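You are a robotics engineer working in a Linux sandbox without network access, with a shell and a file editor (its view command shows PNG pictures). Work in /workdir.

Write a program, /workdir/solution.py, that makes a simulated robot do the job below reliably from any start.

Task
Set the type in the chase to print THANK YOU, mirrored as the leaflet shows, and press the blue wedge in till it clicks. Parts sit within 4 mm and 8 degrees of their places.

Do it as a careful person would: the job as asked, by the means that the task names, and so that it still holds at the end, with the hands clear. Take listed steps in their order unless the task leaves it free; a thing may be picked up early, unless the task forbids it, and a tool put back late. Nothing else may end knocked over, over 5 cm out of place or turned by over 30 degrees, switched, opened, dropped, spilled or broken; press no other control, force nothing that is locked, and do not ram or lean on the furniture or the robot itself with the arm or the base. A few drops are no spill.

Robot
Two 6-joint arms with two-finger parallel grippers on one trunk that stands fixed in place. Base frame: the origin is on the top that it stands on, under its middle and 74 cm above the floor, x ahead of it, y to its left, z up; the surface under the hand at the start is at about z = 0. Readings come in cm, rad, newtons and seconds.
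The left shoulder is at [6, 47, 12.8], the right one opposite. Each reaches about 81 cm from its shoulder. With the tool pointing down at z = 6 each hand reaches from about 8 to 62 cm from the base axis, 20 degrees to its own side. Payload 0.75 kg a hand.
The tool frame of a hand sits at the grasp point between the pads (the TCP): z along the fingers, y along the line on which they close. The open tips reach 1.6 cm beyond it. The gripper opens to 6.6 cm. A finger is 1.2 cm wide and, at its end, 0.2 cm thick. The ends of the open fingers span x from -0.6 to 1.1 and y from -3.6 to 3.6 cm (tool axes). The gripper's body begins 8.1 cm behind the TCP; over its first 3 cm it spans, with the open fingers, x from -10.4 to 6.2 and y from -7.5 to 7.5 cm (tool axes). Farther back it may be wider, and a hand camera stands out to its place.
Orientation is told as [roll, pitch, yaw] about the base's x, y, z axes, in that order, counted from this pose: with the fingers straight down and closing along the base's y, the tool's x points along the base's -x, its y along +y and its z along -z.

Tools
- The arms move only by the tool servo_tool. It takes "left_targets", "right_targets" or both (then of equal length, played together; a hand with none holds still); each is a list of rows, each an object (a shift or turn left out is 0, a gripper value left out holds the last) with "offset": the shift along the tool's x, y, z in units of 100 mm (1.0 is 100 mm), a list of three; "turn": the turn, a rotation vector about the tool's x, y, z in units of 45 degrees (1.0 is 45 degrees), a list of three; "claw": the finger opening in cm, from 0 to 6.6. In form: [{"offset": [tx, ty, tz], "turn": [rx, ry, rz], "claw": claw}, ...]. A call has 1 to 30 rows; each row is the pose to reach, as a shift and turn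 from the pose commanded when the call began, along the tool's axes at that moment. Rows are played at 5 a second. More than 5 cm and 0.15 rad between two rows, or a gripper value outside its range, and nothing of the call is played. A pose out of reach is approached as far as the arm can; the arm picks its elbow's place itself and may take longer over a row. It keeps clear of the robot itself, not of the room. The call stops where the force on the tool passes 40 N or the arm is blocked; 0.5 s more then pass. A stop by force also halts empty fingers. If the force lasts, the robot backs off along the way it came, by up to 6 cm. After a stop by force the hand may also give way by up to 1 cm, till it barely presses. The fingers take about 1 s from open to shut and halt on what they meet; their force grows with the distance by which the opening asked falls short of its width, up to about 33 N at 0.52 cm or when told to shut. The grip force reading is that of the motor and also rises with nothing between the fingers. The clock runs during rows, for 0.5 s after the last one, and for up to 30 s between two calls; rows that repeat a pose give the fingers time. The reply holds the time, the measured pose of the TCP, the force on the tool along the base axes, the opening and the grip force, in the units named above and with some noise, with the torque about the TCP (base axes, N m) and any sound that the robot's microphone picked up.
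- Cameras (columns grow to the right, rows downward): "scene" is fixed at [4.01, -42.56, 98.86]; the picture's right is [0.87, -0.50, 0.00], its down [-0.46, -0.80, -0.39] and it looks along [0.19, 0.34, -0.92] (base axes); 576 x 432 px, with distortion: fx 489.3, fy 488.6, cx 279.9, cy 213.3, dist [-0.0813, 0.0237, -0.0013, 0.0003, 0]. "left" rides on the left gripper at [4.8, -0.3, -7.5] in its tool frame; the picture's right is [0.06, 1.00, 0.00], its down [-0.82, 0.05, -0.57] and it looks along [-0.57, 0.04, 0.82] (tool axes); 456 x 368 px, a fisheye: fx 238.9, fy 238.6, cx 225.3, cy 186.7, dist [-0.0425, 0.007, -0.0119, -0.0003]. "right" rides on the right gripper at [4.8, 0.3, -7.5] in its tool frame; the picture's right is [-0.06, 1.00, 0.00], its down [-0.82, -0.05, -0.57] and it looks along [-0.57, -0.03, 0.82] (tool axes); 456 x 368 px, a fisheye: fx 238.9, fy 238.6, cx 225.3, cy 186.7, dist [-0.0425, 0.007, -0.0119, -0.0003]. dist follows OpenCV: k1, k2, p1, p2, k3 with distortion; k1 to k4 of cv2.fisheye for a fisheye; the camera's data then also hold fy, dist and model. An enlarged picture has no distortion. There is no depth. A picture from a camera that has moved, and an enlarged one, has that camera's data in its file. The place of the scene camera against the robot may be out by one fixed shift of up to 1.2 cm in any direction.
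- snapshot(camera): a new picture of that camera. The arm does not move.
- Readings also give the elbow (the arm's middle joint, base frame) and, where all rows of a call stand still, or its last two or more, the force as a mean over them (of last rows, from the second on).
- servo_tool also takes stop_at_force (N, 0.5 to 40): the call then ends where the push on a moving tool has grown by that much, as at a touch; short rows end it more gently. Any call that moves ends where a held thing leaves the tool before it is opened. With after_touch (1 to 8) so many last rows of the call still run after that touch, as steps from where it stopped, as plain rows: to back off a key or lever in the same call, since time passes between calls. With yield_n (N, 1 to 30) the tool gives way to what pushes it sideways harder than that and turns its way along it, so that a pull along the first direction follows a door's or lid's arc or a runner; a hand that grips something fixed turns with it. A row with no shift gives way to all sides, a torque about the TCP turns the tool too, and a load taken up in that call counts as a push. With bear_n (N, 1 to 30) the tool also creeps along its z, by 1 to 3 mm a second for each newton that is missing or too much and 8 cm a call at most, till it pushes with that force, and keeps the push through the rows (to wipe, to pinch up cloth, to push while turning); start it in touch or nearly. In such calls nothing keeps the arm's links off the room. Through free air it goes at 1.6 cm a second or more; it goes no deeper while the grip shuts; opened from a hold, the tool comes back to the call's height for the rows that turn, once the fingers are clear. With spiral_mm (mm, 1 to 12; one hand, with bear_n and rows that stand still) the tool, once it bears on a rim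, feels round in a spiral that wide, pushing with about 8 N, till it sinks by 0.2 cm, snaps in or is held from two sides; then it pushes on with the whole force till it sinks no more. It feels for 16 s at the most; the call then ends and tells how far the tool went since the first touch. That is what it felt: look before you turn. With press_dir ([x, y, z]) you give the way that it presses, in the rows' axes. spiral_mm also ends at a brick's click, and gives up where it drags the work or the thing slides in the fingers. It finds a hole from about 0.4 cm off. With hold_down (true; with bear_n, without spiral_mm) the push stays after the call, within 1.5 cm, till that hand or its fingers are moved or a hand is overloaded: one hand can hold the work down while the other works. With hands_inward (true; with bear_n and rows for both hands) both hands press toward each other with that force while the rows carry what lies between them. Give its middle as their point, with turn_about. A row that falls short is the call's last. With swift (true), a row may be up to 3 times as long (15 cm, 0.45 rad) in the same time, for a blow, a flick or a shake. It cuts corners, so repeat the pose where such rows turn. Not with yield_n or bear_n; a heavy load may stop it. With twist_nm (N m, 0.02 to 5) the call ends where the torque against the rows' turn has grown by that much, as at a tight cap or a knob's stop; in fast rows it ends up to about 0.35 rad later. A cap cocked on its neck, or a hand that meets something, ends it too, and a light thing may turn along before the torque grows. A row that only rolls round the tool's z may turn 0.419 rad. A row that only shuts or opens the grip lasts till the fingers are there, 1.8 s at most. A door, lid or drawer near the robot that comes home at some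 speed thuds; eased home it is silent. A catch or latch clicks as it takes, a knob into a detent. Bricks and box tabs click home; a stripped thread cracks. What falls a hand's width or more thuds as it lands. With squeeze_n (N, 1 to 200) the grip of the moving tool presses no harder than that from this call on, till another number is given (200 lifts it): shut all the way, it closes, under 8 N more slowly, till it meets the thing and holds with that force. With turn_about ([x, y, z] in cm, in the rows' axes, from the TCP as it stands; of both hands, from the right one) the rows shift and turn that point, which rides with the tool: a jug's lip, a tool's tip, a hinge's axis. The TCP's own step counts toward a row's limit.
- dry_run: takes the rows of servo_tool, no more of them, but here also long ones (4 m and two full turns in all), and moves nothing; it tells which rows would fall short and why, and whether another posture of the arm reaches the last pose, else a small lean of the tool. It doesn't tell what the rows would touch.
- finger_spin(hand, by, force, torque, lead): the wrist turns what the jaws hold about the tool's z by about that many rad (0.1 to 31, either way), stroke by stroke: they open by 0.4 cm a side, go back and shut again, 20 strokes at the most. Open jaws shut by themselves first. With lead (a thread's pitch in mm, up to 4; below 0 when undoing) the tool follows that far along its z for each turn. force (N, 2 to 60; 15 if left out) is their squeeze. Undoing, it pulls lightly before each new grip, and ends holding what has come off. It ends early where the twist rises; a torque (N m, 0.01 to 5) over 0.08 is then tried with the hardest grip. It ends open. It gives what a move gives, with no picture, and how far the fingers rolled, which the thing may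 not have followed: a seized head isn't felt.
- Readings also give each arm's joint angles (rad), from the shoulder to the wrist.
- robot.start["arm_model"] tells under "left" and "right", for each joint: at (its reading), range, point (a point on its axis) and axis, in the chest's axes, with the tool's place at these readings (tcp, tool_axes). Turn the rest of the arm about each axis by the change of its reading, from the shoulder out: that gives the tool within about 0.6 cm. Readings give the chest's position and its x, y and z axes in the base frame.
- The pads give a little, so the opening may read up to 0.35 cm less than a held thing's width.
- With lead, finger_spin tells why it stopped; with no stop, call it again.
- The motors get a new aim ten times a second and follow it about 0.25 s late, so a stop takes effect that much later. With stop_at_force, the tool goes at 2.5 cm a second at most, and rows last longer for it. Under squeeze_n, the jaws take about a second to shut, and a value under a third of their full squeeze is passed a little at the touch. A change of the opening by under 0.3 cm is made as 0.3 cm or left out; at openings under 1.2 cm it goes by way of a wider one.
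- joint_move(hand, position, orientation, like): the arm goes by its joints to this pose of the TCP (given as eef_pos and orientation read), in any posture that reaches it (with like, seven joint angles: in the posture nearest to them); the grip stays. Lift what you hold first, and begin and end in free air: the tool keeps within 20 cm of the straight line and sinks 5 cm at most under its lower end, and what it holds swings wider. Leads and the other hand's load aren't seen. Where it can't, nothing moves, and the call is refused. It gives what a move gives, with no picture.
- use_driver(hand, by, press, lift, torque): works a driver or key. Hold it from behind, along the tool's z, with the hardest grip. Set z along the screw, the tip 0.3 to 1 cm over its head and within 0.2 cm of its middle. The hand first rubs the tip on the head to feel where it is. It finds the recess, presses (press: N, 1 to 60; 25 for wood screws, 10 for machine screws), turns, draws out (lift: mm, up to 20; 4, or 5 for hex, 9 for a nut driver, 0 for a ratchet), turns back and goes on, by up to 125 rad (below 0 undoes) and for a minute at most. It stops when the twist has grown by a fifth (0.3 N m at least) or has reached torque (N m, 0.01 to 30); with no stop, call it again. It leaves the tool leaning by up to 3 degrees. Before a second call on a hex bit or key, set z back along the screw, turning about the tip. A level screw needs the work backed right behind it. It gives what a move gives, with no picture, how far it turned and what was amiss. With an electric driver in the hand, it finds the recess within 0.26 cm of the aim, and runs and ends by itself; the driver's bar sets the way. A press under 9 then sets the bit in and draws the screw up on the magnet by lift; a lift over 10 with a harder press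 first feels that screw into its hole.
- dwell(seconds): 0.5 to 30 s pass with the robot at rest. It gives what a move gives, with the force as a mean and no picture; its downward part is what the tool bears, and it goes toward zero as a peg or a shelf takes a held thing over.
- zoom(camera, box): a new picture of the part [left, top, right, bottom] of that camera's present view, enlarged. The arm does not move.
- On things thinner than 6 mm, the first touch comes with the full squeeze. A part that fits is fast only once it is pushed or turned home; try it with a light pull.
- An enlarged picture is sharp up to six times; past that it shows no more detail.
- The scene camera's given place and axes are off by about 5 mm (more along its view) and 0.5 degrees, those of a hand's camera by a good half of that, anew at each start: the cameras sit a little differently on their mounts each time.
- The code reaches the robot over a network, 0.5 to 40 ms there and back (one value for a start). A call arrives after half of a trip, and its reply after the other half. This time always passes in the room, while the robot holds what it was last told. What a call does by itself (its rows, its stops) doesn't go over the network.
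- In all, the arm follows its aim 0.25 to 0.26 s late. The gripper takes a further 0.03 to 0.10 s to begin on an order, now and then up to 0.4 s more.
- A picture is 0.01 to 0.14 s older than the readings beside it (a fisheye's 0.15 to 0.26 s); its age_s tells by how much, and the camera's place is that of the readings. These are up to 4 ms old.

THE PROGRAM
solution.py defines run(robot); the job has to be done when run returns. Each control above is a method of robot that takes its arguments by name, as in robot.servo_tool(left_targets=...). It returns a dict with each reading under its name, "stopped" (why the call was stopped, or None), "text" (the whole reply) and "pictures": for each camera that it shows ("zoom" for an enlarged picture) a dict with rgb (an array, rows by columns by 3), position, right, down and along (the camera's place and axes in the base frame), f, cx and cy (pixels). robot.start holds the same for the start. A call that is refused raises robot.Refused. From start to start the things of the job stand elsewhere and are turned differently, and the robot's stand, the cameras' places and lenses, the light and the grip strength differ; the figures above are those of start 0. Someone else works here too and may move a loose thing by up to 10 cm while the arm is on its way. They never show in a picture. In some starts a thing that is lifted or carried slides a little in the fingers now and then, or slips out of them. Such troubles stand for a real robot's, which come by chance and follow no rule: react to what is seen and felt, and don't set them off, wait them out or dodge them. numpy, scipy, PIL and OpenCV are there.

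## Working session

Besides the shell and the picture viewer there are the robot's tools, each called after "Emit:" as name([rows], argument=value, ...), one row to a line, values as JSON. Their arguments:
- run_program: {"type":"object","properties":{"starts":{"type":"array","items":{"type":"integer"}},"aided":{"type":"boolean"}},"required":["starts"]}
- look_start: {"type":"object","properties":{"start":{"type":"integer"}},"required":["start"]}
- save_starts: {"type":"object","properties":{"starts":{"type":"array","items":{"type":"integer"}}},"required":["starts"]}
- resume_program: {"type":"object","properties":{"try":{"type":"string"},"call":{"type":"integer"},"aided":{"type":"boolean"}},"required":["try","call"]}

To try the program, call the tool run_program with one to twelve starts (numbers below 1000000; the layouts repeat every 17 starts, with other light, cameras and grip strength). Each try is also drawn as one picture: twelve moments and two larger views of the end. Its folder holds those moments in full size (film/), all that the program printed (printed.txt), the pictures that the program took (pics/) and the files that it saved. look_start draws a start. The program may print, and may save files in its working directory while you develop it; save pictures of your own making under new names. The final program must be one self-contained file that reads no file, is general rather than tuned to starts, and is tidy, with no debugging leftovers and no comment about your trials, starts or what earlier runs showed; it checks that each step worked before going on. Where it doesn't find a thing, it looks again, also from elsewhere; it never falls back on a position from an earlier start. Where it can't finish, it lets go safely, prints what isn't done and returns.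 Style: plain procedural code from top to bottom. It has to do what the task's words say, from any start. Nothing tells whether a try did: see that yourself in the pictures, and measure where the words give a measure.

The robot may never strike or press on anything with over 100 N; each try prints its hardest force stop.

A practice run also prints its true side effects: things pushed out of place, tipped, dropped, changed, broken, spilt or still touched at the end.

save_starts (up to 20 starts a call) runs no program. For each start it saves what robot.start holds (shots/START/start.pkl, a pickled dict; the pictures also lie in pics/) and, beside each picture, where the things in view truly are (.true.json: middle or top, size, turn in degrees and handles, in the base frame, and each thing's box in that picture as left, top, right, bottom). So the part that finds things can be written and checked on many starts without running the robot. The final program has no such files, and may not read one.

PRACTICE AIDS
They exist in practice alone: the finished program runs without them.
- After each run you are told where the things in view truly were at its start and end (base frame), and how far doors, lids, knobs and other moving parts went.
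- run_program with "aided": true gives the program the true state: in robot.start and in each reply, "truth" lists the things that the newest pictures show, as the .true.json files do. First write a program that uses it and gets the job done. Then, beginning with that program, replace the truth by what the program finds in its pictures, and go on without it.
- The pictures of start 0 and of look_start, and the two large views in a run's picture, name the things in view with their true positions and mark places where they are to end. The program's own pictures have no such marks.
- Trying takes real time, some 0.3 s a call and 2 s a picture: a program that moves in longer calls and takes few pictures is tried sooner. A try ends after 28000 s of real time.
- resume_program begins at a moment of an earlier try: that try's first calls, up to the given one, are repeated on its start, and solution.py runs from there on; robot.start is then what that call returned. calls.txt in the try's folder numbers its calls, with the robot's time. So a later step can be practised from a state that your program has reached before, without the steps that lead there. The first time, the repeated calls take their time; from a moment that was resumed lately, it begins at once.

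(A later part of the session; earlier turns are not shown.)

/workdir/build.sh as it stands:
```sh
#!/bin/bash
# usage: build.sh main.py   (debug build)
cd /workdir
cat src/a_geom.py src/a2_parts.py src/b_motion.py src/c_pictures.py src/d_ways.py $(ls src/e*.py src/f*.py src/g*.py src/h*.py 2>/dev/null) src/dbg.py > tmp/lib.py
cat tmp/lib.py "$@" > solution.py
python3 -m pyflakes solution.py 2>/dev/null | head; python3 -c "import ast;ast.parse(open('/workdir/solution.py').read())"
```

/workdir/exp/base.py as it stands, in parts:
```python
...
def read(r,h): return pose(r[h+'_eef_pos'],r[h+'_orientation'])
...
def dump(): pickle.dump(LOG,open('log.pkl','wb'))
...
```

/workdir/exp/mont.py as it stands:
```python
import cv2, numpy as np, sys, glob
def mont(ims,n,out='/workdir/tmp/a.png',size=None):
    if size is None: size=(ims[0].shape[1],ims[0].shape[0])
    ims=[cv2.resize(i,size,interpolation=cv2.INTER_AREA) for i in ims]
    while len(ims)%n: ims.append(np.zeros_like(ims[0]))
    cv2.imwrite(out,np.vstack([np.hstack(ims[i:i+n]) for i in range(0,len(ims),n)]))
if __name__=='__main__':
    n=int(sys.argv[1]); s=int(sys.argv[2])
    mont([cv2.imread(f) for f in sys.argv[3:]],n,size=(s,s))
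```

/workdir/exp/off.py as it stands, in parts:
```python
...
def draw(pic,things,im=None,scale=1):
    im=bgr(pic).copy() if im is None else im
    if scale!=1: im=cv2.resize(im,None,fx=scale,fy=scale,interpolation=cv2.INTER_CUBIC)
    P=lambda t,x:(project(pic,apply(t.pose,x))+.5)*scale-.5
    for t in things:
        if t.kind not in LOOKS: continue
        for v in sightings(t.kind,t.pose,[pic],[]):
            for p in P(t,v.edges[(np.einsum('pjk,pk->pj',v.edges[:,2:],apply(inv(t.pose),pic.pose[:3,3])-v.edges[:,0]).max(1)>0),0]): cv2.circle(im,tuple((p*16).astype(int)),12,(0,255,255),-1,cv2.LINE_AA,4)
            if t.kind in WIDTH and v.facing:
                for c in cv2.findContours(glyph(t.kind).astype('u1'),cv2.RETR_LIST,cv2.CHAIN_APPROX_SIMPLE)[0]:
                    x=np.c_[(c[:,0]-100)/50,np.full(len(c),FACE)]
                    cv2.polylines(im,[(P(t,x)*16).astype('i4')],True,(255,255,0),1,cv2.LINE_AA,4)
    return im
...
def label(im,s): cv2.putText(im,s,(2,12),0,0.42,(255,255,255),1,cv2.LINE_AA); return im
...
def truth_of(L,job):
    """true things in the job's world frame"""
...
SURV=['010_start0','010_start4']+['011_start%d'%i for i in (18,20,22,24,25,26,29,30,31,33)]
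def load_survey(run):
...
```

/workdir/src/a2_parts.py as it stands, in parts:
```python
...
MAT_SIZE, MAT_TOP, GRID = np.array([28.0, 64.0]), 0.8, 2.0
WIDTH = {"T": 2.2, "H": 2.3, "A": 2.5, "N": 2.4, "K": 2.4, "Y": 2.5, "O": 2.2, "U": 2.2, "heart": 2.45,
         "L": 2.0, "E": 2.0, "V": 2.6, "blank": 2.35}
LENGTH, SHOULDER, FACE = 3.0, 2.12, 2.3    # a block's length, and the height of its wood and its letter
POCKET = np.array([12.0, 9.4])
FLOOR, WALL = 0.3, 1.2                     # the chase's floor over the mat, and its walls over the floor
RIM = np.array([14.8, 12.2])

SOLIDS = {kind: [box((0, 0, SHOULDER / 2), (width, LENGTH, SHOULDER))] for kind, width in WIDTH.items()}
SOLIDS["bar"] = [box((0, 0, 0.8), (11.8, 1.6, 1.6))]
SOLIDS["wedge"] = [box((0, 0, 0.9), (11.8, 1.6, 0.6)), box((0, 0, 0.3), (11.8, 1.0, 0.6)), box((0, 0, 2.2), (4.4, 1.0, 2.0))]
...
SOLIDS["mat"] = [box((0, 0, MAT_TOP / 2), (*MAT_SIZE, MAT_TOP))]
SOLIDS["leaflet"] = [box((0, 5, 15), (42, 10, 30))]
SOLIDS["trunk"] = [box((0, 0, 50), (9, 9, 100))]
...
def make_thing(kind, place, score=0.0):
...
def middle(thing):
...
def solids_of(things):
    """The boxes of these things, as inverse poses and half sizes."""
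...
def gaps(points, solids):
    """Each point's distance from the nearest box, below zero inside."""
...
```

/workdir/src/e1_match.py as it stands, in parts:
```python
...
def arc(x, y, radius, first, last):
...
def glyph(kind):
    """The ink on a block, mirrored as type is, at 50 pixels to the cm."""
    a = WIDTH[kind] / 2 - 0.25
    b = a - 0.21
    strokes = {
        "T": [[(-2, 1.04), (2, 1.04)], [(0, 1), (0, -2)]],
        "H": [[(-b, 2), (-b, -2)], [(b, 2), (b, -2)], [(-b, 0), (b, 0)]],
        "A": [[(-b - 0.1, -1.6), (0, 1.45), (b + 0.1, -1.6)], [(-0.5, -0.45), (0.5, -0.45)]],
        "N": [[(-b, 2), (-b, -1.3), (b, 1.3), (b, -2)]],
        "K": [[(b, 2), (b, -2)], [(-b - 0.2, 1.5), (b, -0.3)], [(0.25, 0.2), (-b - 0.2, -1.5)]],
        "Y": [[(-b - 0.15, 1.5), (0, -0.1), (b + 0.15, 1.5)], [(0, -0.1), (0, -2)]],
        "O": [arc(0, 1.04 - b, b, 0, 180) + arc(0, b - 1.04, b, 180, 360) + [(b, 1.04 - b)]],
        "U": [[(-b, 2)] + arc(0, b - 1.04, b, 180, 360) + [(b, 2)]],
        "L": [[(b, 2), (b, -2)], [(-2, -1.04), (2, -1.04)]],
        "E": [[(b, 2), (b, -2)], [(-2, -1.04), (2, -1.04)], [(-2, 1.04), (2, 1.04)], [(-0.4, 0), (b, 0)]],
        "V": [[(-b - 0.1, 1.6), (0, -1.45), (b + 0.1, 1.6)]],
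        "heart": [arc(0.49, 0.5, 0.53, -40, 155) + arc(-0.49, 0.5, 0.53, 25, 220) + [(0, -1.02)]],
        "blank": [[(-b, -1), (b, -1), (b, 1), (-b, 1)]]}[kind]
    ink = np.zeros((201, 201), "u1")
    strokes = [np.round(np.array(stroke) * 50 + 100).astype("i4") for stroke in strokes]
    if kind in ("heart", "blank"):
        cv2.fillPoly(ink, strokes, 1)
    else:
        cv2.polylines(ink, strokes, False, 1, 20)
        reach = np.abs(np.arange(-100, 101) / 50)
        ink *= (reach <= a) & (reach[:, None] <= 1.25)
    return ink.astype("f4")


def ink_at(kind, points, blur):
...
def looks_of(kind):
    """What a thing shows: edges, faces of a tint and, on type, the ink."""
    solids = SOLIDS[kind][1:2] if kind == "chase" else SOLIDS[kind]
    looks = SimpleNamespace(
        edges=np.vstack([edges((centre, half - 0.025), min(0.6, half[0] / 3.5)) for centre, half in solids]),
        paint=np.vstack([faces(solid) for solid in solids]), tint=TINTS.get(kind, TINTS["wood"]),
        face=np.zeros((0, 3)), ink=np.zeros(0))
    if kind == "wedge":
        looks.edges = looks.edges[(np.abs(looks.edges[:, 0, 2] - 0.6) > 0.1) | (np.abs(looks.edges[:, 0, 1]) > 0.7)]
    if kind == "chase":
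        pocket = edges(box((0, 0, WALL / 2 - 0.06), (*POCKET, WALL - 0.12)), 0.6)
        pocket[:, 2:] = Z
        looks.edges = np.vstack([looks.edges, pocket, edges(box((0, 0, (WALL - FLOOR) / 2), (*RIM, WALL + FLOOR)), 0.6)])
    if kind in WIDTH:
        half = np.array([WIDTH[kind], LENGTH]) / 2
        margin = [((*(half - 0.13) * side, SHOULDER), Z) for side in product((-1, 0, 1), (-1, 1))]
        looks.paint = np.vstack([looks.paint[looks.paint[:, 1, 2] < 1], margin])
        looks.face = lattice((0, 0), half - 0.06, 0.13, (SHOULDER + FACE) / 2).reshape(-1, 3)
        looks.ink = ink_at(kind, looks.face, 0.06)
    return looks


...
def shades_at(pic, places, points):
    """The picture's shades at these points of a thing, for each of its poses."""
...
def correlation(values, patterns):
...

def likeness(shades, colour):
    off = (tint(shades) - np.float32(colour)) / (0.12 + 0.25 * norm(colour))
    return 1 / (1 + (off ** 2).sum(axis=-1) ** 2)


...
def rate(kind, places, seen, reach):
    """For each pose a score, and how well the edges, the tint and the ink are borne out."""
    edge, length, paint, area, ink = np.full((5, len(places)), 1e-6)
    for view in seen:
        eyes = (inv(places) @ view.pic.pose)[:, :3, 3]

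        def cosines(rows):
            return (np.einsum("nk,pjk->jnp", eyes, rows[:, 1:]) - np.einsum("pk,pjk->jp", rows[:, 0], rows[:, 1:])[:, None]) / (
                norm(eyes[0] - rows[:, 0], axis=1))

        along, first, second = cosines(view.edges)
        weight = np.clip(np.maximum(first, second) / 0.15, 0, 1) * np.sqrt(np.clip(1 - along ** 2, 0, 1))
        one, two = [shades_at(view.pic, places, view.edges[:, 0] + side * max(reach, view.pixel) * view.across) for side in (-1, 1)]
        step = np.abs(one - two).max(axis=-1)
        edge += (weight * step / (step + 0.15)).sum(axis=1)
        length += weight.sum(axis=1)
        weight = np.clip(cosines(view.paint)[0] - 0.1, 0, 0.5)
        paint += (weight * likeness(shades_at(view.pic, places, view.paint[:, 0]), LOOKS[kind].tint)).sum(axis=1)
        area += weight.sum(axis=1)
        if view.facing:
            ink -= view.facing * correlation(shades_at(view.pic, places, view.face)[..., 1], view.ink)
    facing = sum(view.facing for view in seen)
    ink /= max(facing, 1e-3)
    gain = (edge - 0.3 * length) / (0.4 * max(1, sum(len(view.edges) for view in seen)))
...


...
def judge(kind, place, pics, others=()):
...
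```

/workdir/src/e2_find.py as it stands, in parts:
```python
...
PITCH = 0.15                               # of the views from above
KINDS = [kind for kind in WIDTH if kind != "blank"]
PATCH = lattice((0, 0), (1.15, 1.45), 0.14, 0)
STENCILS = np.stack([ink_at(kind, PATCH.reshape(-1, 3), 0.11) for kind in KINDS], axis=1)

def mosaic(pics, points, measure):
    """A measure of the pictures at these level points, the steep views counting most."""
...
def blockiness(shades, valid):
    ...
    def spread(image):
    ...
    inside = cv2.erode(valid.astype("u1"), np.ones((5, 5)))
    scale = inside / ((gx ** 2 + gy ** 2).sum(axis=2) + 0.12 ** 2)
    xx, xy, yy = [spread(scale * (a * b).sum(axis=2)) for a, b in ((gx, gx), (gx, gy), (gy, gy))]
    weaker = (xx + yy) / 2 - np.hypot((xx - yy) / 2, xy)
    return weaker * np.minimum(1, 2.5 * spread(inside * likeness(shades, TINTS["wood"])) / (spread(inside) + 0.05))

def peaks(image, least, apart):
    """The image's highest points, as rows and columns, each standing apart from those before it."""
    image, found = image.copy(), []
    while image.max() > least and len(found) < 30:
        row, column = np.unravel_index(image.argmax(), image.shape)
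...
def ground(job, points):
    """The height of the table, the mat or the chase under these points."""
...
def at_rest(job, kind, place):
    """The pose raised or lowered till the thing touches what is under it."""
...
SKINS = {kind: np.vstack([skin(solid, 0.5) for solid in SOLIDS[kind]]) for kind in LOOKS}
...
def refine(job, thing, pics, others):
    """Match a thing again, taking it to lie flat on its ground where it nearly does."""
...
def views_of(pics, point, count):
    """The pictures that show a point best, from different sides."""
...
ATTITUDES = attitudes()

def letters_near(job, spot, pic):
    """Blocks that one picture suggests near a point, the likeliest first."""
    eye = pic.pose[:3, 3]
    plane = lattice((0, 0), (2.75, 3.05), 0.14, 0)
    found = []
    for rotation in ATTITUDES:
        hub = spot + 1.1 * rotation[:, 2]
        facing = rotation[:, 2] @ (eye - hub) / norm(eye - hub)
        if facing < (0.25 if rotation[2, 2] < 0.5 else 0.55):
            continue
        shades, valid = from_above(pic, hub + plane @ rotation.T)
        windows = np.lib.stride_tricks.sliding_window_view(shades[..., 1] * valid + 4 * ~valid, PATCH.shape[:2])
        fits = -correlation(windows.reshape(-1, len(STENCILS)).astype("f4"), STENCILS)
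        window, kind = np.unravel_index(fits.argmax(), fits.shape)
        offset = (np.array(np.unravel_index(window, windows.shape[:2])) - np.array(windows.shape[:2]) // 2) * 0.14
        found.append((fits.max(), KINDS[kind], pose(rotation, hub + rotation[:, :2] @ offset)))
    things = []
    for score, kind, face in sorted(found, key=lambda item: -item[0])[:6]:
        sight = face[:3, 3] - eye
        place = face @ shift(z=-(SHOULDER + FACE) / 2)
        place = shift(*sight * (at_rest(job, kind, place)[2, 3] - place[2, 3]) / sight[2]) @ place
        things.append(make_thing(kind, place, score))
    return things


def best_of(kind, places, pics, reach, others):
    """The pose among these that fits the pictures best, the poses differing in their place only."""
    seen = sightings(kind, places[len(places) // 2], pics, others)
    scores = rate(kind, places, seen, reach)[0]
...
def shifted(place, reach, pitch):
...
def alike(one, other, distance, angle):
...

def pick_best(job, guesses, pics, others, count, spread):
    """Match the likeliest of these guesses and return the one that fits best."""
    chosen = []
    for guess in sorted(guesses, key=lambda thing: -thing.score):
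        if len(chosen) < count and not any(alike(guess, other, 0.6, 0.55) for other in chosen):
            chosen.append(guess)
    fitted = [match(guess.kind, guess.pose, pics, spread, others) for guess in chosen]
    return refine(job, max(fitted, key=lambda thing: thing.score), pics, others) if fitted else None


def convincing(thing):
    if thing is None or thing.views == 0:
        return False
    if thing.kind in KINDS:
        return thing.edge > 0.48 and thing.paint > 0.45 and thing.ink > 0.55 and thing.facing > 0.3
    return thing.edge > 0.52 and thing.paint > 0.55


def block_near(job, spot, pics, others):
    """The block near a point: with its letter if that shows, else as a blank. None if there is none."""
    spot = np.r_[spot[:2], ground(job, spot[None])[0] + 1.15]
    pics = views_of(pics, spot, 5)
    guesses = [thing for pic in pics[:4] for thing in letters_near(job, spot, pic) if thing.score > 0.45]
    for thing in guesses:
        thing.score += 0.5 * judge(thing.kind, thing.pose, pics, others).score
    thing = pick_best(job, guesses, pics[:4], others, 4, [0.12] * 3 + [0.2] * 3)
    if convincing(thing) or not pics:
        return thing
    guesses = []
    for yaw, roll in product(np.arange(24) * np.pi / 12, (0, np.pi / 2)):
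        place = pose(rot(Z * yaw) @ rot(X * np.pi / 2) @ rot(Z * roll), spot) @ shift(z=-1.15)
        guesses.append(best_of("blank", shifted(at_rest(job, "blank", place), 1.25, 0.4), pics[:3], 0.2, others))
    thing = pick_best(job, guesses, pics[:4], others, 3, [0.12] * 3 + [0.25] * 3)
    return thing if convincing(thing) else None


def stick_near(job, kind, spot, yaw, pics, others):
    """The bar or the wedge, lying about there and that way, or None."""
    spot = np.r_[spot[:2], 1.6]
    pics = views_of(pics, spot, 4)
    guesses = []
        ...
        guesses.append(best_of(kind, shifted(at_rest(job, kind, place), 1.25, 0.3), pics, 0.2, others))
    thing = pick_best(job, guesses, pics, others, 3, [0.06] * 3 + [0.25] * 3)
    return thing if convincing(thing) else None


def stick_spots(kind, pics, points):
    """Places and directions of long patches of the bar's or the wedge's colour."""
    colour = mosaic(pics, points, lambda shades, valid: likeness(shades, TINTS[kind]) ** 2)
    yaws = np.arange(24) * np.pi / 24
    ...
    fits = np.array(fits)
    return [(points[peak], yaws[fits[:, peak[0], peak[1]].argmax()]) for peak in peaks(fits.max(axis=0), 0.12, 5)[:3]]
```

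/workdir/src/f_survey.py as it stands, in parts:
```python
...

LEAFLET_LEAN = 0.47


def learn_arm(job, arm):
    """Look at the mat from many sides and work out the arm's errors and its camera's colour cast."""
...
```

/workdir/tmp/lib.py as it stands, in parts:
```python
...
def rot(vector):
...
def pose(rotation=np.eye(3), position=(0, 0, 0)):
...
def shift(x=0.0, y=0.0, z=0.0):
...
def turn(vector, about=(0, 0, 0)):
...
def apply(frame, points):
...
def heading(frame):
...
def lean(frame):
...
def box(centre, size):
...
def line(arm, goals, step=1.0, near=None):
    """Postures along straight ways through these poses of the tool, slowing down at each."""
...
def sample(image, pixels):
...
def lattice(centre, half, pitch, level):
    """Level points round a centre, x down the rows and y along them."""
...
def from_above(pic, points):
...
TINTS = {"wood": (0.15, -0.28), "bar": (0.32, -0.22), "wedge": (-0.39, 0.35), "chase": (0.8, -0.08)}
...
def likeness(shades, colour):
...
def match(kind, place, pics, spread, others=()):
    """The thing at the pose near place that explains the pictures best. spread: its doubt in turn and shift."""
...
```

View /workdir/tmp/a.png

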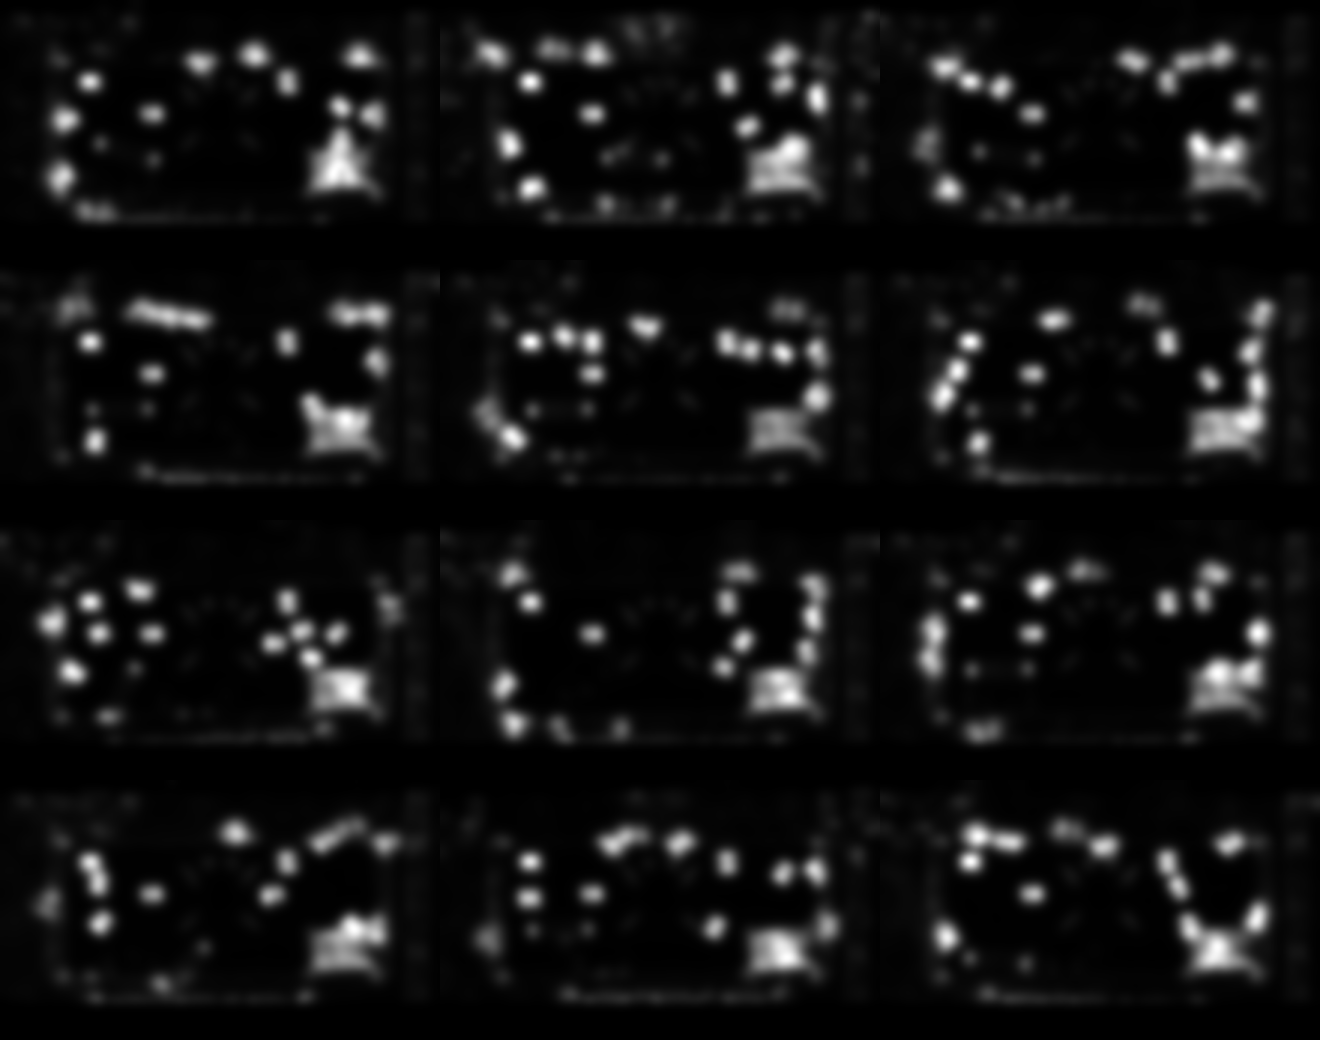

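```bash
cd /workdir; export OMP_NUM_THREADS=1 OPENBLAS_NUM_THREADS=1; python3 - <<'E'
p='src/e2_find.py'; s=open(p).read()
s=s.replace("scale = inside / ((gx ** 2 + gy ** 2).sum(axis=2) + 0.12 ** 2)","scale = inside / ((gx ** 2 + gy ** 2).sum(axis=2) + 0.2 ** 2)")
s=s.replace('''return weaker * np.minimum(1, 2.5 * spread(inside * likeness(shades, TINTS["wood"])) / (spread(inside) + 0.05))''','''return weaker * spread(inside * likeness(shades, TINTS["wood"])) / (spread(inside) + 0.05)''')
s=s.replace("len(found) < 30","len(found) < 40")
s+='''

def before_leaflet(job, points):
    return apply(inv(job.leaflet.pose), points * (1, 1, 0))[..., 1] < 0


def overlap(thing, others):
    return bool(others) and gaps(apply(thing.pose, SKINS[thing.kind]), solids_of(others)).min() < -0.45


def find_leaflet(job, pics):
    """Place the leaflet by the line along which its white foot meets the table."""
    edge = job.mat.pose[:2, 3] + (MAT_SIZE[0] / 2, 0)
    points = lattice(edge + (5, 0), (5, 16), PITCH, 0.2)
    white = mosaic(pics, points, lambda shades, valid: likeness(shades, (0.02, -0.04)))
    rise = cv2.Sobel(cv2.GaussianBlur(white, (0, 0), 2), -1, 0, 1)
    across = points[0, :, 1] - edge[1]
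    _, foot, slope = max((sample(rise, np.c_[np.arange(len(across)), (foot + slope * across) / PITCH]).sum(), foot, slope)
                         for foot, slope in product(np.arange(1, 9, PITCH), np.arange(-0.15, 0.15, 0.01)))
    job.leaflet.pose = shift(edge[0] + foot, edge[1]) @ turn(-Z * (np.pi / 2 + slope)) @ turn(-X * LEAFLET_LEAN)


def find_chase(job, pics):
    """The chase, found by its red tab and its walls."""
    points = lattice(job.mat.pose[:2, 3], MAT_SIZE / 2, PITCH, MAT_TOP + 1.5)
    red = cv2.GaussianBlur(mosaic(pics, points, lambda shades, valid: likeness(shades, TINTS["chase"])), (0, 0), 0.8 / PITCH)
    guesses = []
    for peak, yaw in product(peaks(red, 0.15, 4)[:6], np.arange(4) * np.pi / 2):
        place = shift(*points[peak][:2], MAT_TOP + FLOOR) @ turn(Z * yaw) @ shift(y=-SOLIDS["chase"][1][0][1])
        guesses.append(best_of("chase", shifted(place, 1, 0.33), views_of(pics, place[:3, 3], 4), 0.2, []))
    if guesses:
        best = max(guesses, key=lambda thing: thing.score)
        return match("chase", best.pose, views_of(pics, best.pose[:3, 3], 5), [1e-4, 1e-4, 0.04, 0.3, 0.3, 0.02])


def find_parts(job, pics, centre, half):
    """Add to the job's things the parts that these pictures show round a centre."""
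    points = lattice(centre, half, PITCH, 1.8)
    for kind in ("wedge", "bar"):
        if all(thing.kind != kind for thing in job.things):
            spots = stick_spots(kind, pics, points, before_leaflet(job, points))
            found = [stick_near(job, kind, spot, yaw, pics, job.things) for spot, yaw in spots]
            job.things += sorted(filter(None, found), key=lambda thing: -thing.score)[:1]
    points = lattice(centre, half, PITCH, 2.3)
    promise = cv2.GaussianBlur(mosaic(pics, points, blockiness) * before_leaflet(job, points), (0, 0), 0.9 / PITCH)
    for peak in peaks(promise, 0.055, 2.2):
        parts = [thing for thing in job.things if thing.kind != "chase"]
        if not parts or gaps(points[peak][None] - 0.8 * Z, solids_of(parts))[0] > 0.5:
            thing = block_near(job, points[peak], pics, job.things)
            if thing and not overlap(thing, parts) and before_leaflet(job, middle(thing)):
                job.things.append(thing)
'''
s=s.replace("def stick_spots(kind, pics, points):","def stick_spots(kind, pics, points, mask):").replace("colour = mosaic(pics, points, lambda shades, valid: likeness(shades, TINTS[kind]) ** 2)","colour = mosaic(pics, points, lambda shades, valid: likeness(shades, TINTS[kind]) ** 2) * mask.astype(\"f4\")").replace("0.12, 5)[:3]]","0.12, 8)[:2]]")
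open(p,'w').write(s)
p='src/a2_parts.py'; s=open(p).read()
s=s.replace('box((0, 5, 15), (42, 10, 30))','box((0, 5, 15), (52, 10, 30))').replace("RIM = np.array([14.8, 12.2])","RIM = np.array([14.8, 12.2])\nLEAFLET_LEAN = 0.47")
open(p,'w').write(s)
p='src/f_survey.py'; s=open(p).read()
s=s.replace("LEAFLET_LEAN = 0.47\n\n\n","")
open(p,'w').write(s)
E
./build.sh exp/t_phys2.py; cat > exp/f3.py <<'E'
exec(open('/workdir/exp/off.py').read())
runs=SURV[int(sys.argv[1])::2] if len(sys.argv)==2 else sys.argv[2:]
for run in runs:
    L,job,pics=load_survey(run)
    T=truth_of(L,job)
    t0=time.time()
    find_leaflet(job,pics)
    job.things=[find_chase(job,pics)]
    t1=time.time()
    find_parts(job,pics,job.mat.pose[:2,3],(26,44))
    out=[];used=[]
    for t in T:
        m=min(job.things,key=lambda m:norm(middle(m)[:2]-t.c[:2])); d=norm(middle(m)[:2]-t.c[:2])
        if d>1.5: out.append('MISS %s%d'%(t.kind,t.tilt)); continue
        used.append(m)
        tilt=np.degrees(lean(m.pose))
        if m.kind!=t.kind or (d>0.3 and t.kind not in ('chase','wedge')) or abs(tilt-t.tilt)>7 or m.edge<0.56 or (m.kind in KINDS and m.ink<0.7) or m.paint<0.65: out.append('%s%d->%s%d d%.1f e%.2f p%.2f i%.2f f%.1f'%(t.kind,t.tilt,m.kind,tilt,d,m.edge,m.paint,m.ink,m.facing))
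    for m in job.things:
        if all(m is not u for u in used): out.append('FALSE %s %s e%.2f p%.2f i%.2f'%(m.kind,np.round(middle(m)[:2]-job.mat.pose[:2,3]),m.edge,m.paint,m.ink))
    lf=[t for t in L['start']['truth'] if 'leaflet' in t['name']]
    print(run,'%.0f+%.0fs'%(t1-t0,time.time()-t1),'leaflet %.1f %.1f'%(job.leaflet.pose[0,3]-job.mat.pose[0,3],np.degrees(heading(job.leaflet.pose))),lf and lf[0]['yaw'],'|',' | '.join(out),flush=True)
    pickle.dump((job.things,job.leaflet),open('tmp/found_%s.pkl'%run,'wb'))
E
python3 exp/f3.py 0 > tmp/o0 2>&1 & python3 exp/f3.py 1 > tmp/o1 2>&1; wait; cat tmp/o0 tmp/o1
```

```text
010_start0 1+76s leaflet 18.4 -92.9 -93.0 | heart90->blank90 d0.2 e0.61 p0.99 i0.00 f0.0 | FALSE K [-15.   7.] e0.65 p0.99 i0.88 | FALSE A [  9. -31.] e0.66 p0.98 i0.82 | FALSE H [ -2. -30.] e0.69 p0.96 i0.83 | FALSE T [-3. 30.] e0.70 p0.97 i0.88 | FALSE A [  9. -31.] e0.66 p0.98 i0.89 | FALSE Y [-15.  28.] e0.65 p0.95 i0.91 | FALSE Y [-15.  28.] e0.68 p0.94 i0.91 | FALSE Y [-15.  28.] e0.63 p0.95 i0.92 | FALSE K [-15.   7.] e0.63 p0.99 i0.87 | FALSE blank [ 9. 24.] e0.66 p0.79 i0.54 | FALSE U [ 9. 24.] e0.63 p0.96 i0.89 | FALSE H [ -2. -30.] e0.70 p0.97 i0.81 | FALSE K [-15.   7.] e0.64 p0.99 i0.86 | FALSE blank [ -2. -30.] e0.70 p0.81 i0.53
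011_start18 1+81s leaflet 18.1 -92.3 [] | A90->blank90 d0.1 e0.59 p0.96 i0.00 f0.0 | FALSE H [-12. -30.] e0.64 p0.98 i0.78 | FALSE T [-15.  24.] e0.66 p0.98 i0.90 | FALSE N [-14.   7.] e0.62 p0.94 i0.87 | FALSE blank [  3. -35.] e0.59 p0.96 i0.00 | FALSE heart [ 12. -30.] e0.64 p0.98 i0.93 | FALSE T [-15.  24.] e0.66 p0.98 i0.90 | FALSE H [-12. -30.] e0.65 p0.98 i0.78 | FALSE H [-13. -30.] e0.66 p0.96 i0.76 | FALSE heart [ 12. -30.] e0.70 p0.98 i0.93 | FALSE blank [  3. -35.] e0.59 p0.96 i0.00
011_start22 1+76s leaflet 18.8 -88.9 -89.0 | H90->blank90 d0.2 e0.64 p0.99 i0.00 f0.0 | N90->blank85 d0.1 e0.57 p0.99 i0.51 f1.2 | chase0->chase0 d0.7 e0.69 p0.64 i0.00 f0.0 | FALSE Y [ 1. 31.] e0.64 p0.94 i0.91 | FALSE A [ 10. -29.] e0.77 p0.96 i0.90 | FALSE blank [  5. -35.] e0.63 p0.99 i0.62 | FALSE blank [ 10. -29.] e0.71 p0.83 i0.00 | FALSE Y [ 1. 31.] e0.64 p0.94 i0.91 | FALSE Y [ 1. 31.] e0.62 p0.94 i0.89 | FALSE blank [  5. -35.] e0.64 p0.99 i0.62 | FALSE blank [-13.  -3.] e0.61 p0.74 i0.47 | FALSE blank [  5. -35.] e0.65 p0.99 i0.00
011_start25 1+62s leaflet 17.5 -85.4 [] | U90->heart96 d0.3 e0.57 p0.97 i0.67 f1.1 | FALSE K [-12. -16.] e0.70 p0.95 i0.86 | FALSE A [ -5. -33.] e0.60 p0.98 i0.87 | FALSE heart [ 7. 27.] e0.66 p0.97 i0.93
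011_start29 1+65s leaflet 18.8 -88.3 [] | T90->blank90 d0.1 e0.64 p0.92 i0.00 f0.0 | heart90->blank89 d0.2 e0.66 p0.98 i0.51 f0.6 | FALSE H [  3. -34.] e0.57 p0.97 i0.81 | FALSE A [ -4. -33.] e0.64 p0.97 i0.86 | FALSE O [-3. 32.] e0.67 p0.95 i0.86 | FALSE N [-15.  23.] e0.64 p0.99 i0.79 | FALSE Y [ 4. 31.] e0.70 p0.93 i0.84 | FALSE A [ -4. -33.] e0.64 p0.97 i0.86 | FALSE O [-3. 32.] e0.67 p0.95 i0.86 | FALSE O [-3. 32.] e0.67 p0.95 i0.86 | FALSE heart [ 4. 24.] e0.69 p0.95 i0.92 | FALSE heart [ 4. 24.] e0.73 p0.94 i0.92
011_start31 1+74s leaflet 16.9 -89.4 [] | H90->blank89 d0.2 e0.56 p0.98 i0.00 f0.0 | FALSE A [-13.   4.] e0.71 p0.97 i0.89 | FALSE heart [  6. -34.] e0.51 p0.98 i0.69 | FALSE T [ 8. 25.] e0.66 p0.96 i0.90 | FALSE heart [ 3. 34.] e0.61 p0.93 i0.94 | FALSE T [ 8. 25.] e0.63 p0.95 i0.88 | FALSE heart [  6. -34.] e0.52 p0.98 i0.68 | FALSE A [-13.   4.] e0.71 p0.97 i0.89 | FALSE heart [ 3. 34.] e0.60 p0.93 i0.93 | FALSE blank [-8. 31.] e0.60 p0.77 i0.54 | FALSE A [-13.   4.] e0.71 p0.97 i0.89 | FALSE U [-15.  -5.] e0.67 p0.87 i0.91
010_start4 1+76s leaflet 18.1 -91.1 [] | heart90->heart88 d0.4 e0.54 p0.97 i0.65 f1.0 | FALSE H [-16. -34.] e0.60 p0.98 i0.82 | FALSE Y [-14.  25.] e0.66 p0.99 i0.85 | FALSE A [ 11. -25.] e0.72 p0.96 i0.90 | FALSE H [-16. -34.] e0.60 p0.97 i0.82 | FALSE U [-15. -13.] e0.62 p0.97 i0.78 | FALSE U [-15. -13.] e0.62 p0.97 i0.78 | FALSE O [-6. 31.] e0.67 p0.93 i0.86 | FALSE K [  3. -30.] e0.68 p0.94 i0.83 | FALSE U [-15. -13.] e0.62 p0.97 i0.78 | FALSE K [  3. -30.] e0.68 p0.94 i0.83
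011_start20 1+63s leaflet 17.2 -92.9 [] | T0->blank89 d0.0 e0.63 p0.80 i0.28 f0.9 | H90->heart93 d0.2 e0.57 p0.99 i0.67 f1.2 | FALSE V [-15.  25.] e0.62 p0.93 i0.60 | FALSE heart [-17. -29.] e0.57 p0.99 i0.67 | FALSE T [ 3. 18.] e0.73 p0.94 i0.84 | FALSE O [-15.  32.] e0.65 p0.93 i0.87 | FALSE blank [ 6. 27.] e0.64 p0.78 i0.41 | FALSE V [ 6. 24.] e0.50 p0.46 i0.80 | FALSE Y [-15.  25.] e0.65 p0.95 i0.90 | FALSE N [-5. 31.] e0.67 p0.95 i0.90 | FALSE O [-16.  32.] e0.63 p0.99 i0.90
011_start24 1+67s leaflet 18.1 -94.6 [] | T18->blank91 d0.0 e0.58 p0.95 i0.00 f0.0 | N90->blank90 d0.1 e0.64 p0.93 i0.00 f0.0 | FALSE A [  1. -31.] e0.70 p0.95 i0.91 | FALSE T [-15.  32.] e0.56 p0.99 i0.87 | FALSE Y [ 6. 30.] e0.65 p0.97 i0.80 | FALSE O [-1. 31.] e0.71 p0.91 i0.87 | FALSE H [-14.  -9.] e0.68 p0.97 i0.87 | FALSE A [  1. -31.] e0.70 p0.95 i0.90 | FALSE Y [ 6. 30.] e0.61 p0.96 i0.77 | FALSE T [-15.  32.] e0.56 p0.94 i0.89 | FALSE Y [ 6. 30.] e0.67 p0.97 i0.90 | FALSE Y [ 6. 30.] e0.61 p0.96 i0.77 | FALSE Y [ 6. 30.] e0.67 p0.97 i0.90 | FALSE O [-1. 31.] e0.71 p0.91 i0.87 | FALSE O [-1. 31.] e0.73 p0.95 i0.84
011_start26 1+73s leaflet 18.4 -90.6 [] | bar90->bar0 d0.1 e0.65 p0.97 i0.00 f0.0 | FALSE A [ 15. -29.] e0.58 p0.98 i0.88 | FALSE T [ 7. 25.] e0.66 p0.96 i0.87 | FALSE Y [-12.  31.] e0.66 p0.93 i0.86 | FALSE O [-6. 30.] e0.68 p0.93 i0.85 | FALSE heart [-15. -29.] e0.67 p0.98 i0.92 | FALSE A [ 15. -29.] e0.58 p0.98 i0.88 | FALSE blank [  7. -31.] e0.66 p0.91 i0.04 | FALSE A [ 15. -29.] e0.58 p0.98 i0.87 | FALSE heart [-15. -29.] e0.69 p0.98 i0.91 | FALSE heart [-15. -29.] e0.69 p0.98 i0.91 | FALSE A [ 15. -29.] e0.58 p0.98 i0.88 | FALSE H [  7. -31.] e0.64 p0.96 i0.85
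011_start30 1+59s leaflet 18.0 -90.0 -90.0 | heart90->blank90 d0.2 e0.60 p1.00 i0.00 f0.0 | heart90->blank89 d0.2 e0.61 p0.98 i0.49 f1.0 | FALSE N [-14.  33.] e0.60 p0.97 i0.86 | FALSE T [ 4. 32.] e0.68 p0.94 i0.90 | FALSE heart [-17.  26.] e0.52 p0.96 i0.71 | FALSE K [-15.   3.] e0.66 p0.99 i0.91 | FALSE heart [ 5. 29.] e0.50 p0.48 i0.68 | FALSE K [-15.   4.] e0.64 p0.98 i0.83 | FALSE blank [ 3. 27.] e0.64 p0.69 i0.07
011_start33 1+60s leaflet 18.3 -93.4 [] | N90->blank89 d0.1 e0.60 p0.97 i0.00 f0.0 | FALSE K [-15. -24.] e0.68 p0.96 i0.82 | FALSE A [-14. -18.] e0.69 p0.95 i0.83 | FALSE H [-13.   1.] e0.70 p0.94 i0.83 | FALSE heart [  5. -30.] e0.75 p0.96 i0.94 | FALSE O [ 1. 31.] e0.64 p0.94 i0.83 | FALSE K [-15. -24.] e0.67 p0.95 i0.84 | FALSE A [-14. -18.] e0.70 p0.95 i0.83 | FALSE heart [  5. -30.] e0.75 p0.96 i0.94 | FALSE Y [-13.  26.] e0.68 p0.96 i0.88
```

```bash
cd /workdir; export OMP_NUM_THREADS=1 OPENBLAS_NUM_THREADS=1; python3 - <<'E'
p='src/e2_find.py'; s=open(p).read()
a=s.index("def letters_near"); b=s.index("def best_of")
s=s[:a]+'''def letters_near(job, spot, pic):
    """Blocks that one picture suggests near a point, the likeliest first."""
    eye = pic.pose[:3, 3]
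    plane = lattice((0, 0), (2.65, 3.05), 0.2, 0)
    found = []
    for rotation in ATTITUDES:
        hub = spot + 1.1 * rotation[:, 2]
        if rotation[:, 2] @ (eye - hub) / norm(eye - hub) < (0.25 if rotation[2, 2] < 0.5 else 0.55):
            continue
        shades, valid = from_above(pic, hub + plane @ rotation.T)
        for kinds, stencils in STENCILS.items():
            marks = inkiness(kinds[0], shades)
            marks[~valid] = np.median(marks)
            windows = np.lib.stride_tricks.sliding_window_view(marks, PATCH.shape[:2])
            fits = correlation(windows.reshape(-1, len(stencils)), stencils)
            window, kind = np.unravel_index(fits.argmax(), fits.shape)
            offset = (np.array(np.unravel_index(window, windows.shape[:2])) - np.array(windows.shape[:2]) // 2) * 0.2
            found.append((fits.max(), kinds[kind], pose(rotation, hub + rotation[:, :2] @ offset)))
    things = []
    for score, kind, face in sorted(found, key=lambda item: -item[0])[:5]:
        sight = face[:3, 3] - eye
        place = face @ shift(z=-(SHOULDER + FACE) / 2)
        place = shift(*sight * (at_rest(job, kind, place)[2, 3] - place[2, 3]) / sight[2]) @ place
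        things.append(make_thing(kind, place, score))
    return things


'''+s[b:]
s=s.replace('''PATCH = lattice((0, 0), (1.15, 1.45), 0.14, 0)
STENCILS = np.stack([ink_at(kind, PATCH.reshape(-1, 3), 0.11) for kind in KINDS], axis=1)''','''PATCH = lattice((0, 0), (1.05, 1.45), 0.2, 0)
STENCILS = {kinds: np.stack([ink_at(kind, PATCH.reshape(-1, 3), 0.12) for kind in kinds], axis=1)
            for kinds in (tuple(kind for kind in KINDS if kind != "heart"), ("heart",))}''')
a=s.index("def pick_best"); b=s.index("def stick_near")
s=s[:a]+'''def pick_best(job, guesses, pics, others, count, spread):
    """Match the likeliest of these guesses and return the one that fits best, if it convinces."""
    chosen, fitted = [], []
    for guess in sorted(guesses, key=lambda thing: -thing.score):
        if len(chosen) == count or (chosen and guess.score < chosen[0].score - 0.25):
            break
        if not any(alike(guess, other, 0.7, 0.55) for other in chosen):
            chosen.append(guess)
            fitted.append(match(guess.kind, guess.pose, pics, spread, others))
    best = max(fitted, key=lambda thing: thing.score, default=None)
    return refine(job, best, pics, others) if best and convincing(best) else None


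def convincing(thing):
    if thing.kind in KINDS:
        return thing.edge > 0.5 and thing.paint > 0.6 and thing.ink > 0.55 and thing.facing > 0.25
    return thing.edge > 0.52 and thing.paint > (0.8 if thing.kind == "blank" else 0.55)


def lettered_near(job, spot, pics, others):
    guesses = [thing for pic in pics for thing in letters_near(job, spot, pic) if thing.score > 0.55]
    for thing in guesses:
        thing.score += 0.4 * judge(thing.kind, thing.pose, pics, others).score
    return pick_best(job, guesses, pics, others, 4, [0.12] * 3 + [0.2] * 3)


def block_near(job, spot, pics, others):
    """The block near a point: with its letter if that shows, else as a blank. None if there is none."""
    spot = np.r_[spot[:2], ground(job, spot[None])[0] + 1.15]
    pics = views_of(pics, spot, 4)
    thing = lettered_near(job, spot, pics, others)
    if thing or not pics:
        return thing
    guesses = []
    for yaw, roll in product(np.arange(12) * np.pi / 12, (0, np.pi / 2)):
        place = pose(rot(Z * yaw) @ rot(X * np.pi / 2) @ rot(Z * roll), spot) @ shift(z=-SHOULDER / 2)
        guesses.append(best_of("blank", shifted(at_rest(job, "blank", place), 1.25, 0.4), pics[:3], 0.2, others))
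    thing = pick_best(job, [guess for guess in guesses if guess.score > 0.4], pics, others, 3, [0.12] * 3 + [0.25] * 3)
    return thing and (lettered_near(job, middle(thing), pics, others) or thing)


'''+s[b:]
s=s.replace('''    thing = pick_best(job, guesses, pics, others, 3, [0.06] * 3 + [0.25] * 3)
    return thing if convincing(thing) else None''','''    return pick_best(job, guesses, pics, others, 3, [0.06] * 3 + [0.25] * 3)''')
s=s.replace('''    return bool(others) and gaps(apply(thing.pose, SKINS[thing.kind]), solids_of(others)).min() < -0.45''','''    core = (apply(thing.pose, SKINS[thing.kind]) + middle(thing)) / 2
    return bool(others) and gaps(core, solids_of(others)).min() < 0''')
a=s.index("    points = lattice(centre, half, PITCH, 2.3)")
s=s[:a]+'''    points = lattice(centre, half, PITCH, 2.3)
    promise = mosaic(pics, points, blockiness) * before_leaflet(job, points)
    parts = [thing for thing in job.things if thing.kind != "chase"]
    for thing in parts:
        promise[around(thing, points)] = 0
    for _ in range(45):
        smooth = cv2.GaussianBlur(promise, (0, 0), 0.9 / PITCH)
        if smooth.max() < 0.04:
            break
        spot = points[np.unravel_index(smooth.argmax(), smooth.shape)]
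        promise[norm(points - spot, axis=2) < 1.7] = 0
        thing = block_near(job, spot, pics, job.things)
        if thing and not overlap(thing, parts) and before_leaflet(job, middle(thing)):
            job.things.append(thing)
            parts.append(thing)
            promise[around(thing, points)] = 0
'''
s=s.replace('''def find_leaflet''','''def around(thing, points):
    """Which of these level points lie over or just beside a thing."""
    level = points.reshape(-1, 3) * (1, 1, 0) + Z * middle(thing)[2]
    return gaps(level, solids_of([thing])).reshape(points.shape[:2]) < (1.5 if thing.kind in WIDTH else 0.6)


def find_leaflet''')
open(p,'w').write(s)

p='src/e1_match.py'; s=open(p).read()
s=s.replace('''            ink -= view.facing * correlation(shades_at(view.pic, places, view.face)[..., 1], view.ink)''','''            ink += view.facing * correlation(inkiness(kind, shades_at(view.pic, places, view.face)), view.ink)''')
s=s.replace('''def likeness(''','''def inkiness(kind, shades):
    """Hearts are red, letters are dark, and a blank shows nothing."""
    return shades[..., 0] - shades[..., 1] if kind == "heart" else -shades[..., 1]


def likeness(''').replace("Hearts are red, letters are dark, and a blank shows nothing.","Hearts are red and letters are dark.")
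s=s.replace('''    if kind in WIDTH:
        half =''','''    if kind in KINDS:
        half =''').replace(''',
        "blank": [[(-b, -1), (b, -1), (b, 1), (-b, 1)]]}[kind]''','''}[kind]''').replace('''if kind in ("heart", "blank"):''','''if kind == "heart":''')
s=s.replace('''        "heart": [arc(0.49, 0.5, 0.53, -40, 155) + arc(-0.49, 0.5, 0.53, 25, 220) + [(0, -1.02)]]}''','''        "heart": [arc(0.49, 0.5, 0.53, -40, 155) + arc(-0.49, 0.5, 0.53, 25, 220) + [(0, -1.02)]]}''')
open(p,'w').write(s)
p='src/e2_find.py'; s=open(p).read()
s=s.replace('KINDS = [kind for kind in WIDTH if kind != "blank"]\n','')
open(p,'w').write(s)
p='src/a2_parts.py'; s=open(p).read()
s=s.replace('LENGTH, SHOULDER','KINDS = [kind for kind in WIDTH if kind != "blank"]    # a blank is a block whose letter has not been seen\nLENGTH, SHOULDER')
s=s.replace('SOLIDS["bar"] =','SOLIDS["blank"] = [box((0, 0, SHOULDER / 2), (2.3, LENGTH, 2.25))]\nSOLIDS["bar"] =')
open(p,'w').write(s)
s=open('exp/off.py').read().replace("if t.kind in WIDTH and v.facing","if t.kind in KINDS and v.facing"); open('exp/off.py','w').write(s)
E
./build.sh exp/t_phys2.py; python3 exp/f3.py 0 > tmp/o0 2>&1 & python3 exp/f3.py 1 > tmp/o1 2>&1; wait; cat tmp/o0 tmp/o1
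```

```text
Traceback (most recent call last):
  File "/workdir/exp/f3.py", line 1, in <module>
    exec(open('/workdir/exp/off.py').read())
    ~~~~^^^^^^^^^^^^^^^^^^^^^^^^^^^^^^^^^^^^
  File "<string>", line 4, in <module>
  File "/workdir/tmp/lib.py", line 96
    SOLIDS = {kind: [box((0, 0, SHOULDER / 2), (width, KINDS = [kind for kind in WIDTH if kind != "blank"]    # a blank is a block whose letter has not been seen
                                                       ^^^^^^^^^^^^^^^^^^^^^^^^^^^^^^^^^^^^^^^^^^^^^^^^^^^
SyntaxError: invalid syntax. Maybe you meant '==' or ':=' instead of '='?
Traceback (most recent call last):
  File "/workdir/exp/f3.py", line 1, in <module>
    exec(open('/workdir/exp/off.py').read())
    ~~~~^^^^^^^^^^^^^^^^^^^^^^^^^^^^^^^^^^^^
  File "<string>", line 4, in <module>
  File "/workdir/tmp/lib.py", line 96
    SOLIDS = {kind: [box((0, 0, SHOULDER / 2), (width, KINDS = [kind for kind in WIDTH if kind != "blank"]    # a blank is a block whose letter has not been seen
                                                       ^^^^^^^^^^^^^^^^^^^^^^^^^^^^^^^^^^^^^^^^^^^^^^^^^^^
SyntaxError: invalid syntax. Maybe you meant '==' or ':=' instead of '='?Traceback (most recent call last):
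  File "<string>", line 1, in <module>
    import ast;ast.parse(open('/workdir/solution.py').read())
               ~~~~~~~~~^^^^^^^^^^^^^^^^^^^^^^^^^^^^^^^^^^^^^
    return compile(source, filename, mode, flags,
                   _feature_version=feature_version, optimize=optimize)
  File "<unknown>", line 96
    SOLIDS = {kind: [box((0, 0, SHOULDER / 2), (width, KINDS = [kind for kind in WIDTH if kind != "blank"]    # a blank is a block whose letter has not been seen
                                                       ^^^^^^^^^^^^^^^^^^^^^^^^^^^^^^^^^^^^^^^^^^^^^^^^^^^
SyntaxError: invalid syntax. Maybe you meant '==' or ':=' instead of '='?
```

```bash
cd /workdir; export OMP_NUM_THREADS=1 OPENBLAS_NUM_THREADS=1; python3 - <<'E'
p='src/a2_parts.py'; s=open(p).read()
s=s.replace('''(width, KINDS = [kind for kind in WIDTH if kind != "blank"]    # a blank is a block whose letter has not been seen
LENGTH, SHOULDER''','(width, LENGTH, SHOULDER')
s=s.replace('SOLIDS["blank"] = [box((0, 0, SHOULDER / 2), (2.3, LENGTH, 2.25))]\n','')
open(p,'w').write(s)
E
./build.sh exp/t_phys2.py && (python3 exp/f3.py 0 > tmp/o0 2>&1 & python3 exp/f3.py 1 > tmp/o1 2>&1; wait; cat tmp/o0 tmp/o1)
```

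```text
010_start0 1+42s leaflet 18.4 -92.9 -93.0 | heart90->blank90 d0.2 e0.61 p0.99 i0.00 f0.0
011_start18 1+40s leaflet 18.1 -92.3 [] | A90->blank89 d0.1 e0.55 p0.96 i0.00 f0.0
011_start22 1+43s leaflet 18.8 -88.9 -89.0 | H90->blank90 d0.2 e0.65 p0.99 i0.00 f0.0 | N90->blank90 d0.1 e0.61 p0.98 i0.00 f0.0 | chase0->chase0 d0.7 e0.69 p0.64 i0.00 f0.0
011_start25 1+39s leaflet 17.5 -85.4 [] | U90->blank90 d0.1 e0.68 p0.93 i0.00 f0.0
011_start29 1+43s leaflet 18.8 -88.3 [] | T90->blank89 d0.1 e0.65 p0.92 i0.00 f0.0 | heart90->blank90 d0.2 e0.66 p0.98 i0.00 f0.0
011_start31 1+34s leaflet 16.9 -89.4 [] | H90->blank90 d0.2 e0.57 p0.98 i0.00 f0.0
010_start4 1+47s leaflet 18.1 -91.1 [] | heart90->blank89 d0.2 e0.63 p0.98 i0.00 f0.0
011_start20 1+40s leaflet 17.2 -92.9 [] | H90->blank89 d0.1 e0.67 p0.97 i0.00 f0.0
011_start24 1+42s leaflet 18.1 -94.6 [] | T18->T15 d0.1 e0.56 p0.99 i0.87 f2.1 | N90->blank90 d0.1 e0.64 p0.93 i0.00 f0.0
011_start26 1+39s leaflet 18.4 -90.6 [] | bar90->bar0 d0.1 e0.65 p0.97 i0.00 f0.0
011_start30 1+48s leaflet 18.0 -90.0 -90.0 | heart90->blank89 d0.2 e0.60 p1.00 i0.00 f0.0 | heart90->blank89 d0.2 e0.64 p0.95 i0.00 f0.0
011_start33 1+28s leaflet 18.3 -93.4 [] | N90->blank90 d0.1 e0.61 p0.97 i0.00 f0.0
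```

```bash
cd /workdir; export OMP_NUM_THREADS=1 OPENBLAS_NUM_THREADS=1; cat > exp/f4.py <<'E'
exec(open('/workdir/exp/off.py').read())
ims=[]
for run in ('011_start25','011_start31','011_start20','011_start24','010_start0','011_start22'):
    L,job,pics=load_survey(run)
    find_leaflet(job,pics)
    edge = job.mat.pose[:2, 3] + (14, 0)
    points = lattice(edge + (5, 0), (5, 26), 0.08, 0.2)
    im=np.dstack([np.exp(mosaic(pics,points,lambda s,v:s[...,c])) for c in (2,1,0)]).clip(0,255).astype('u1')
    f=apply(job.leaflet.pose,[(-16,0,0),(16,0,0)])
    px=((f[:,:2]-points[0,0,:2])/0.08)[:,::-1].astype(int)
    cv2.line(im,tuple(px[0]),tuple(px[1]),(0,0,255),1)
    ims.append(label(im,run))
mont(ims,2)
E
python3 exp/f4.py
```

```text
(no output)
```

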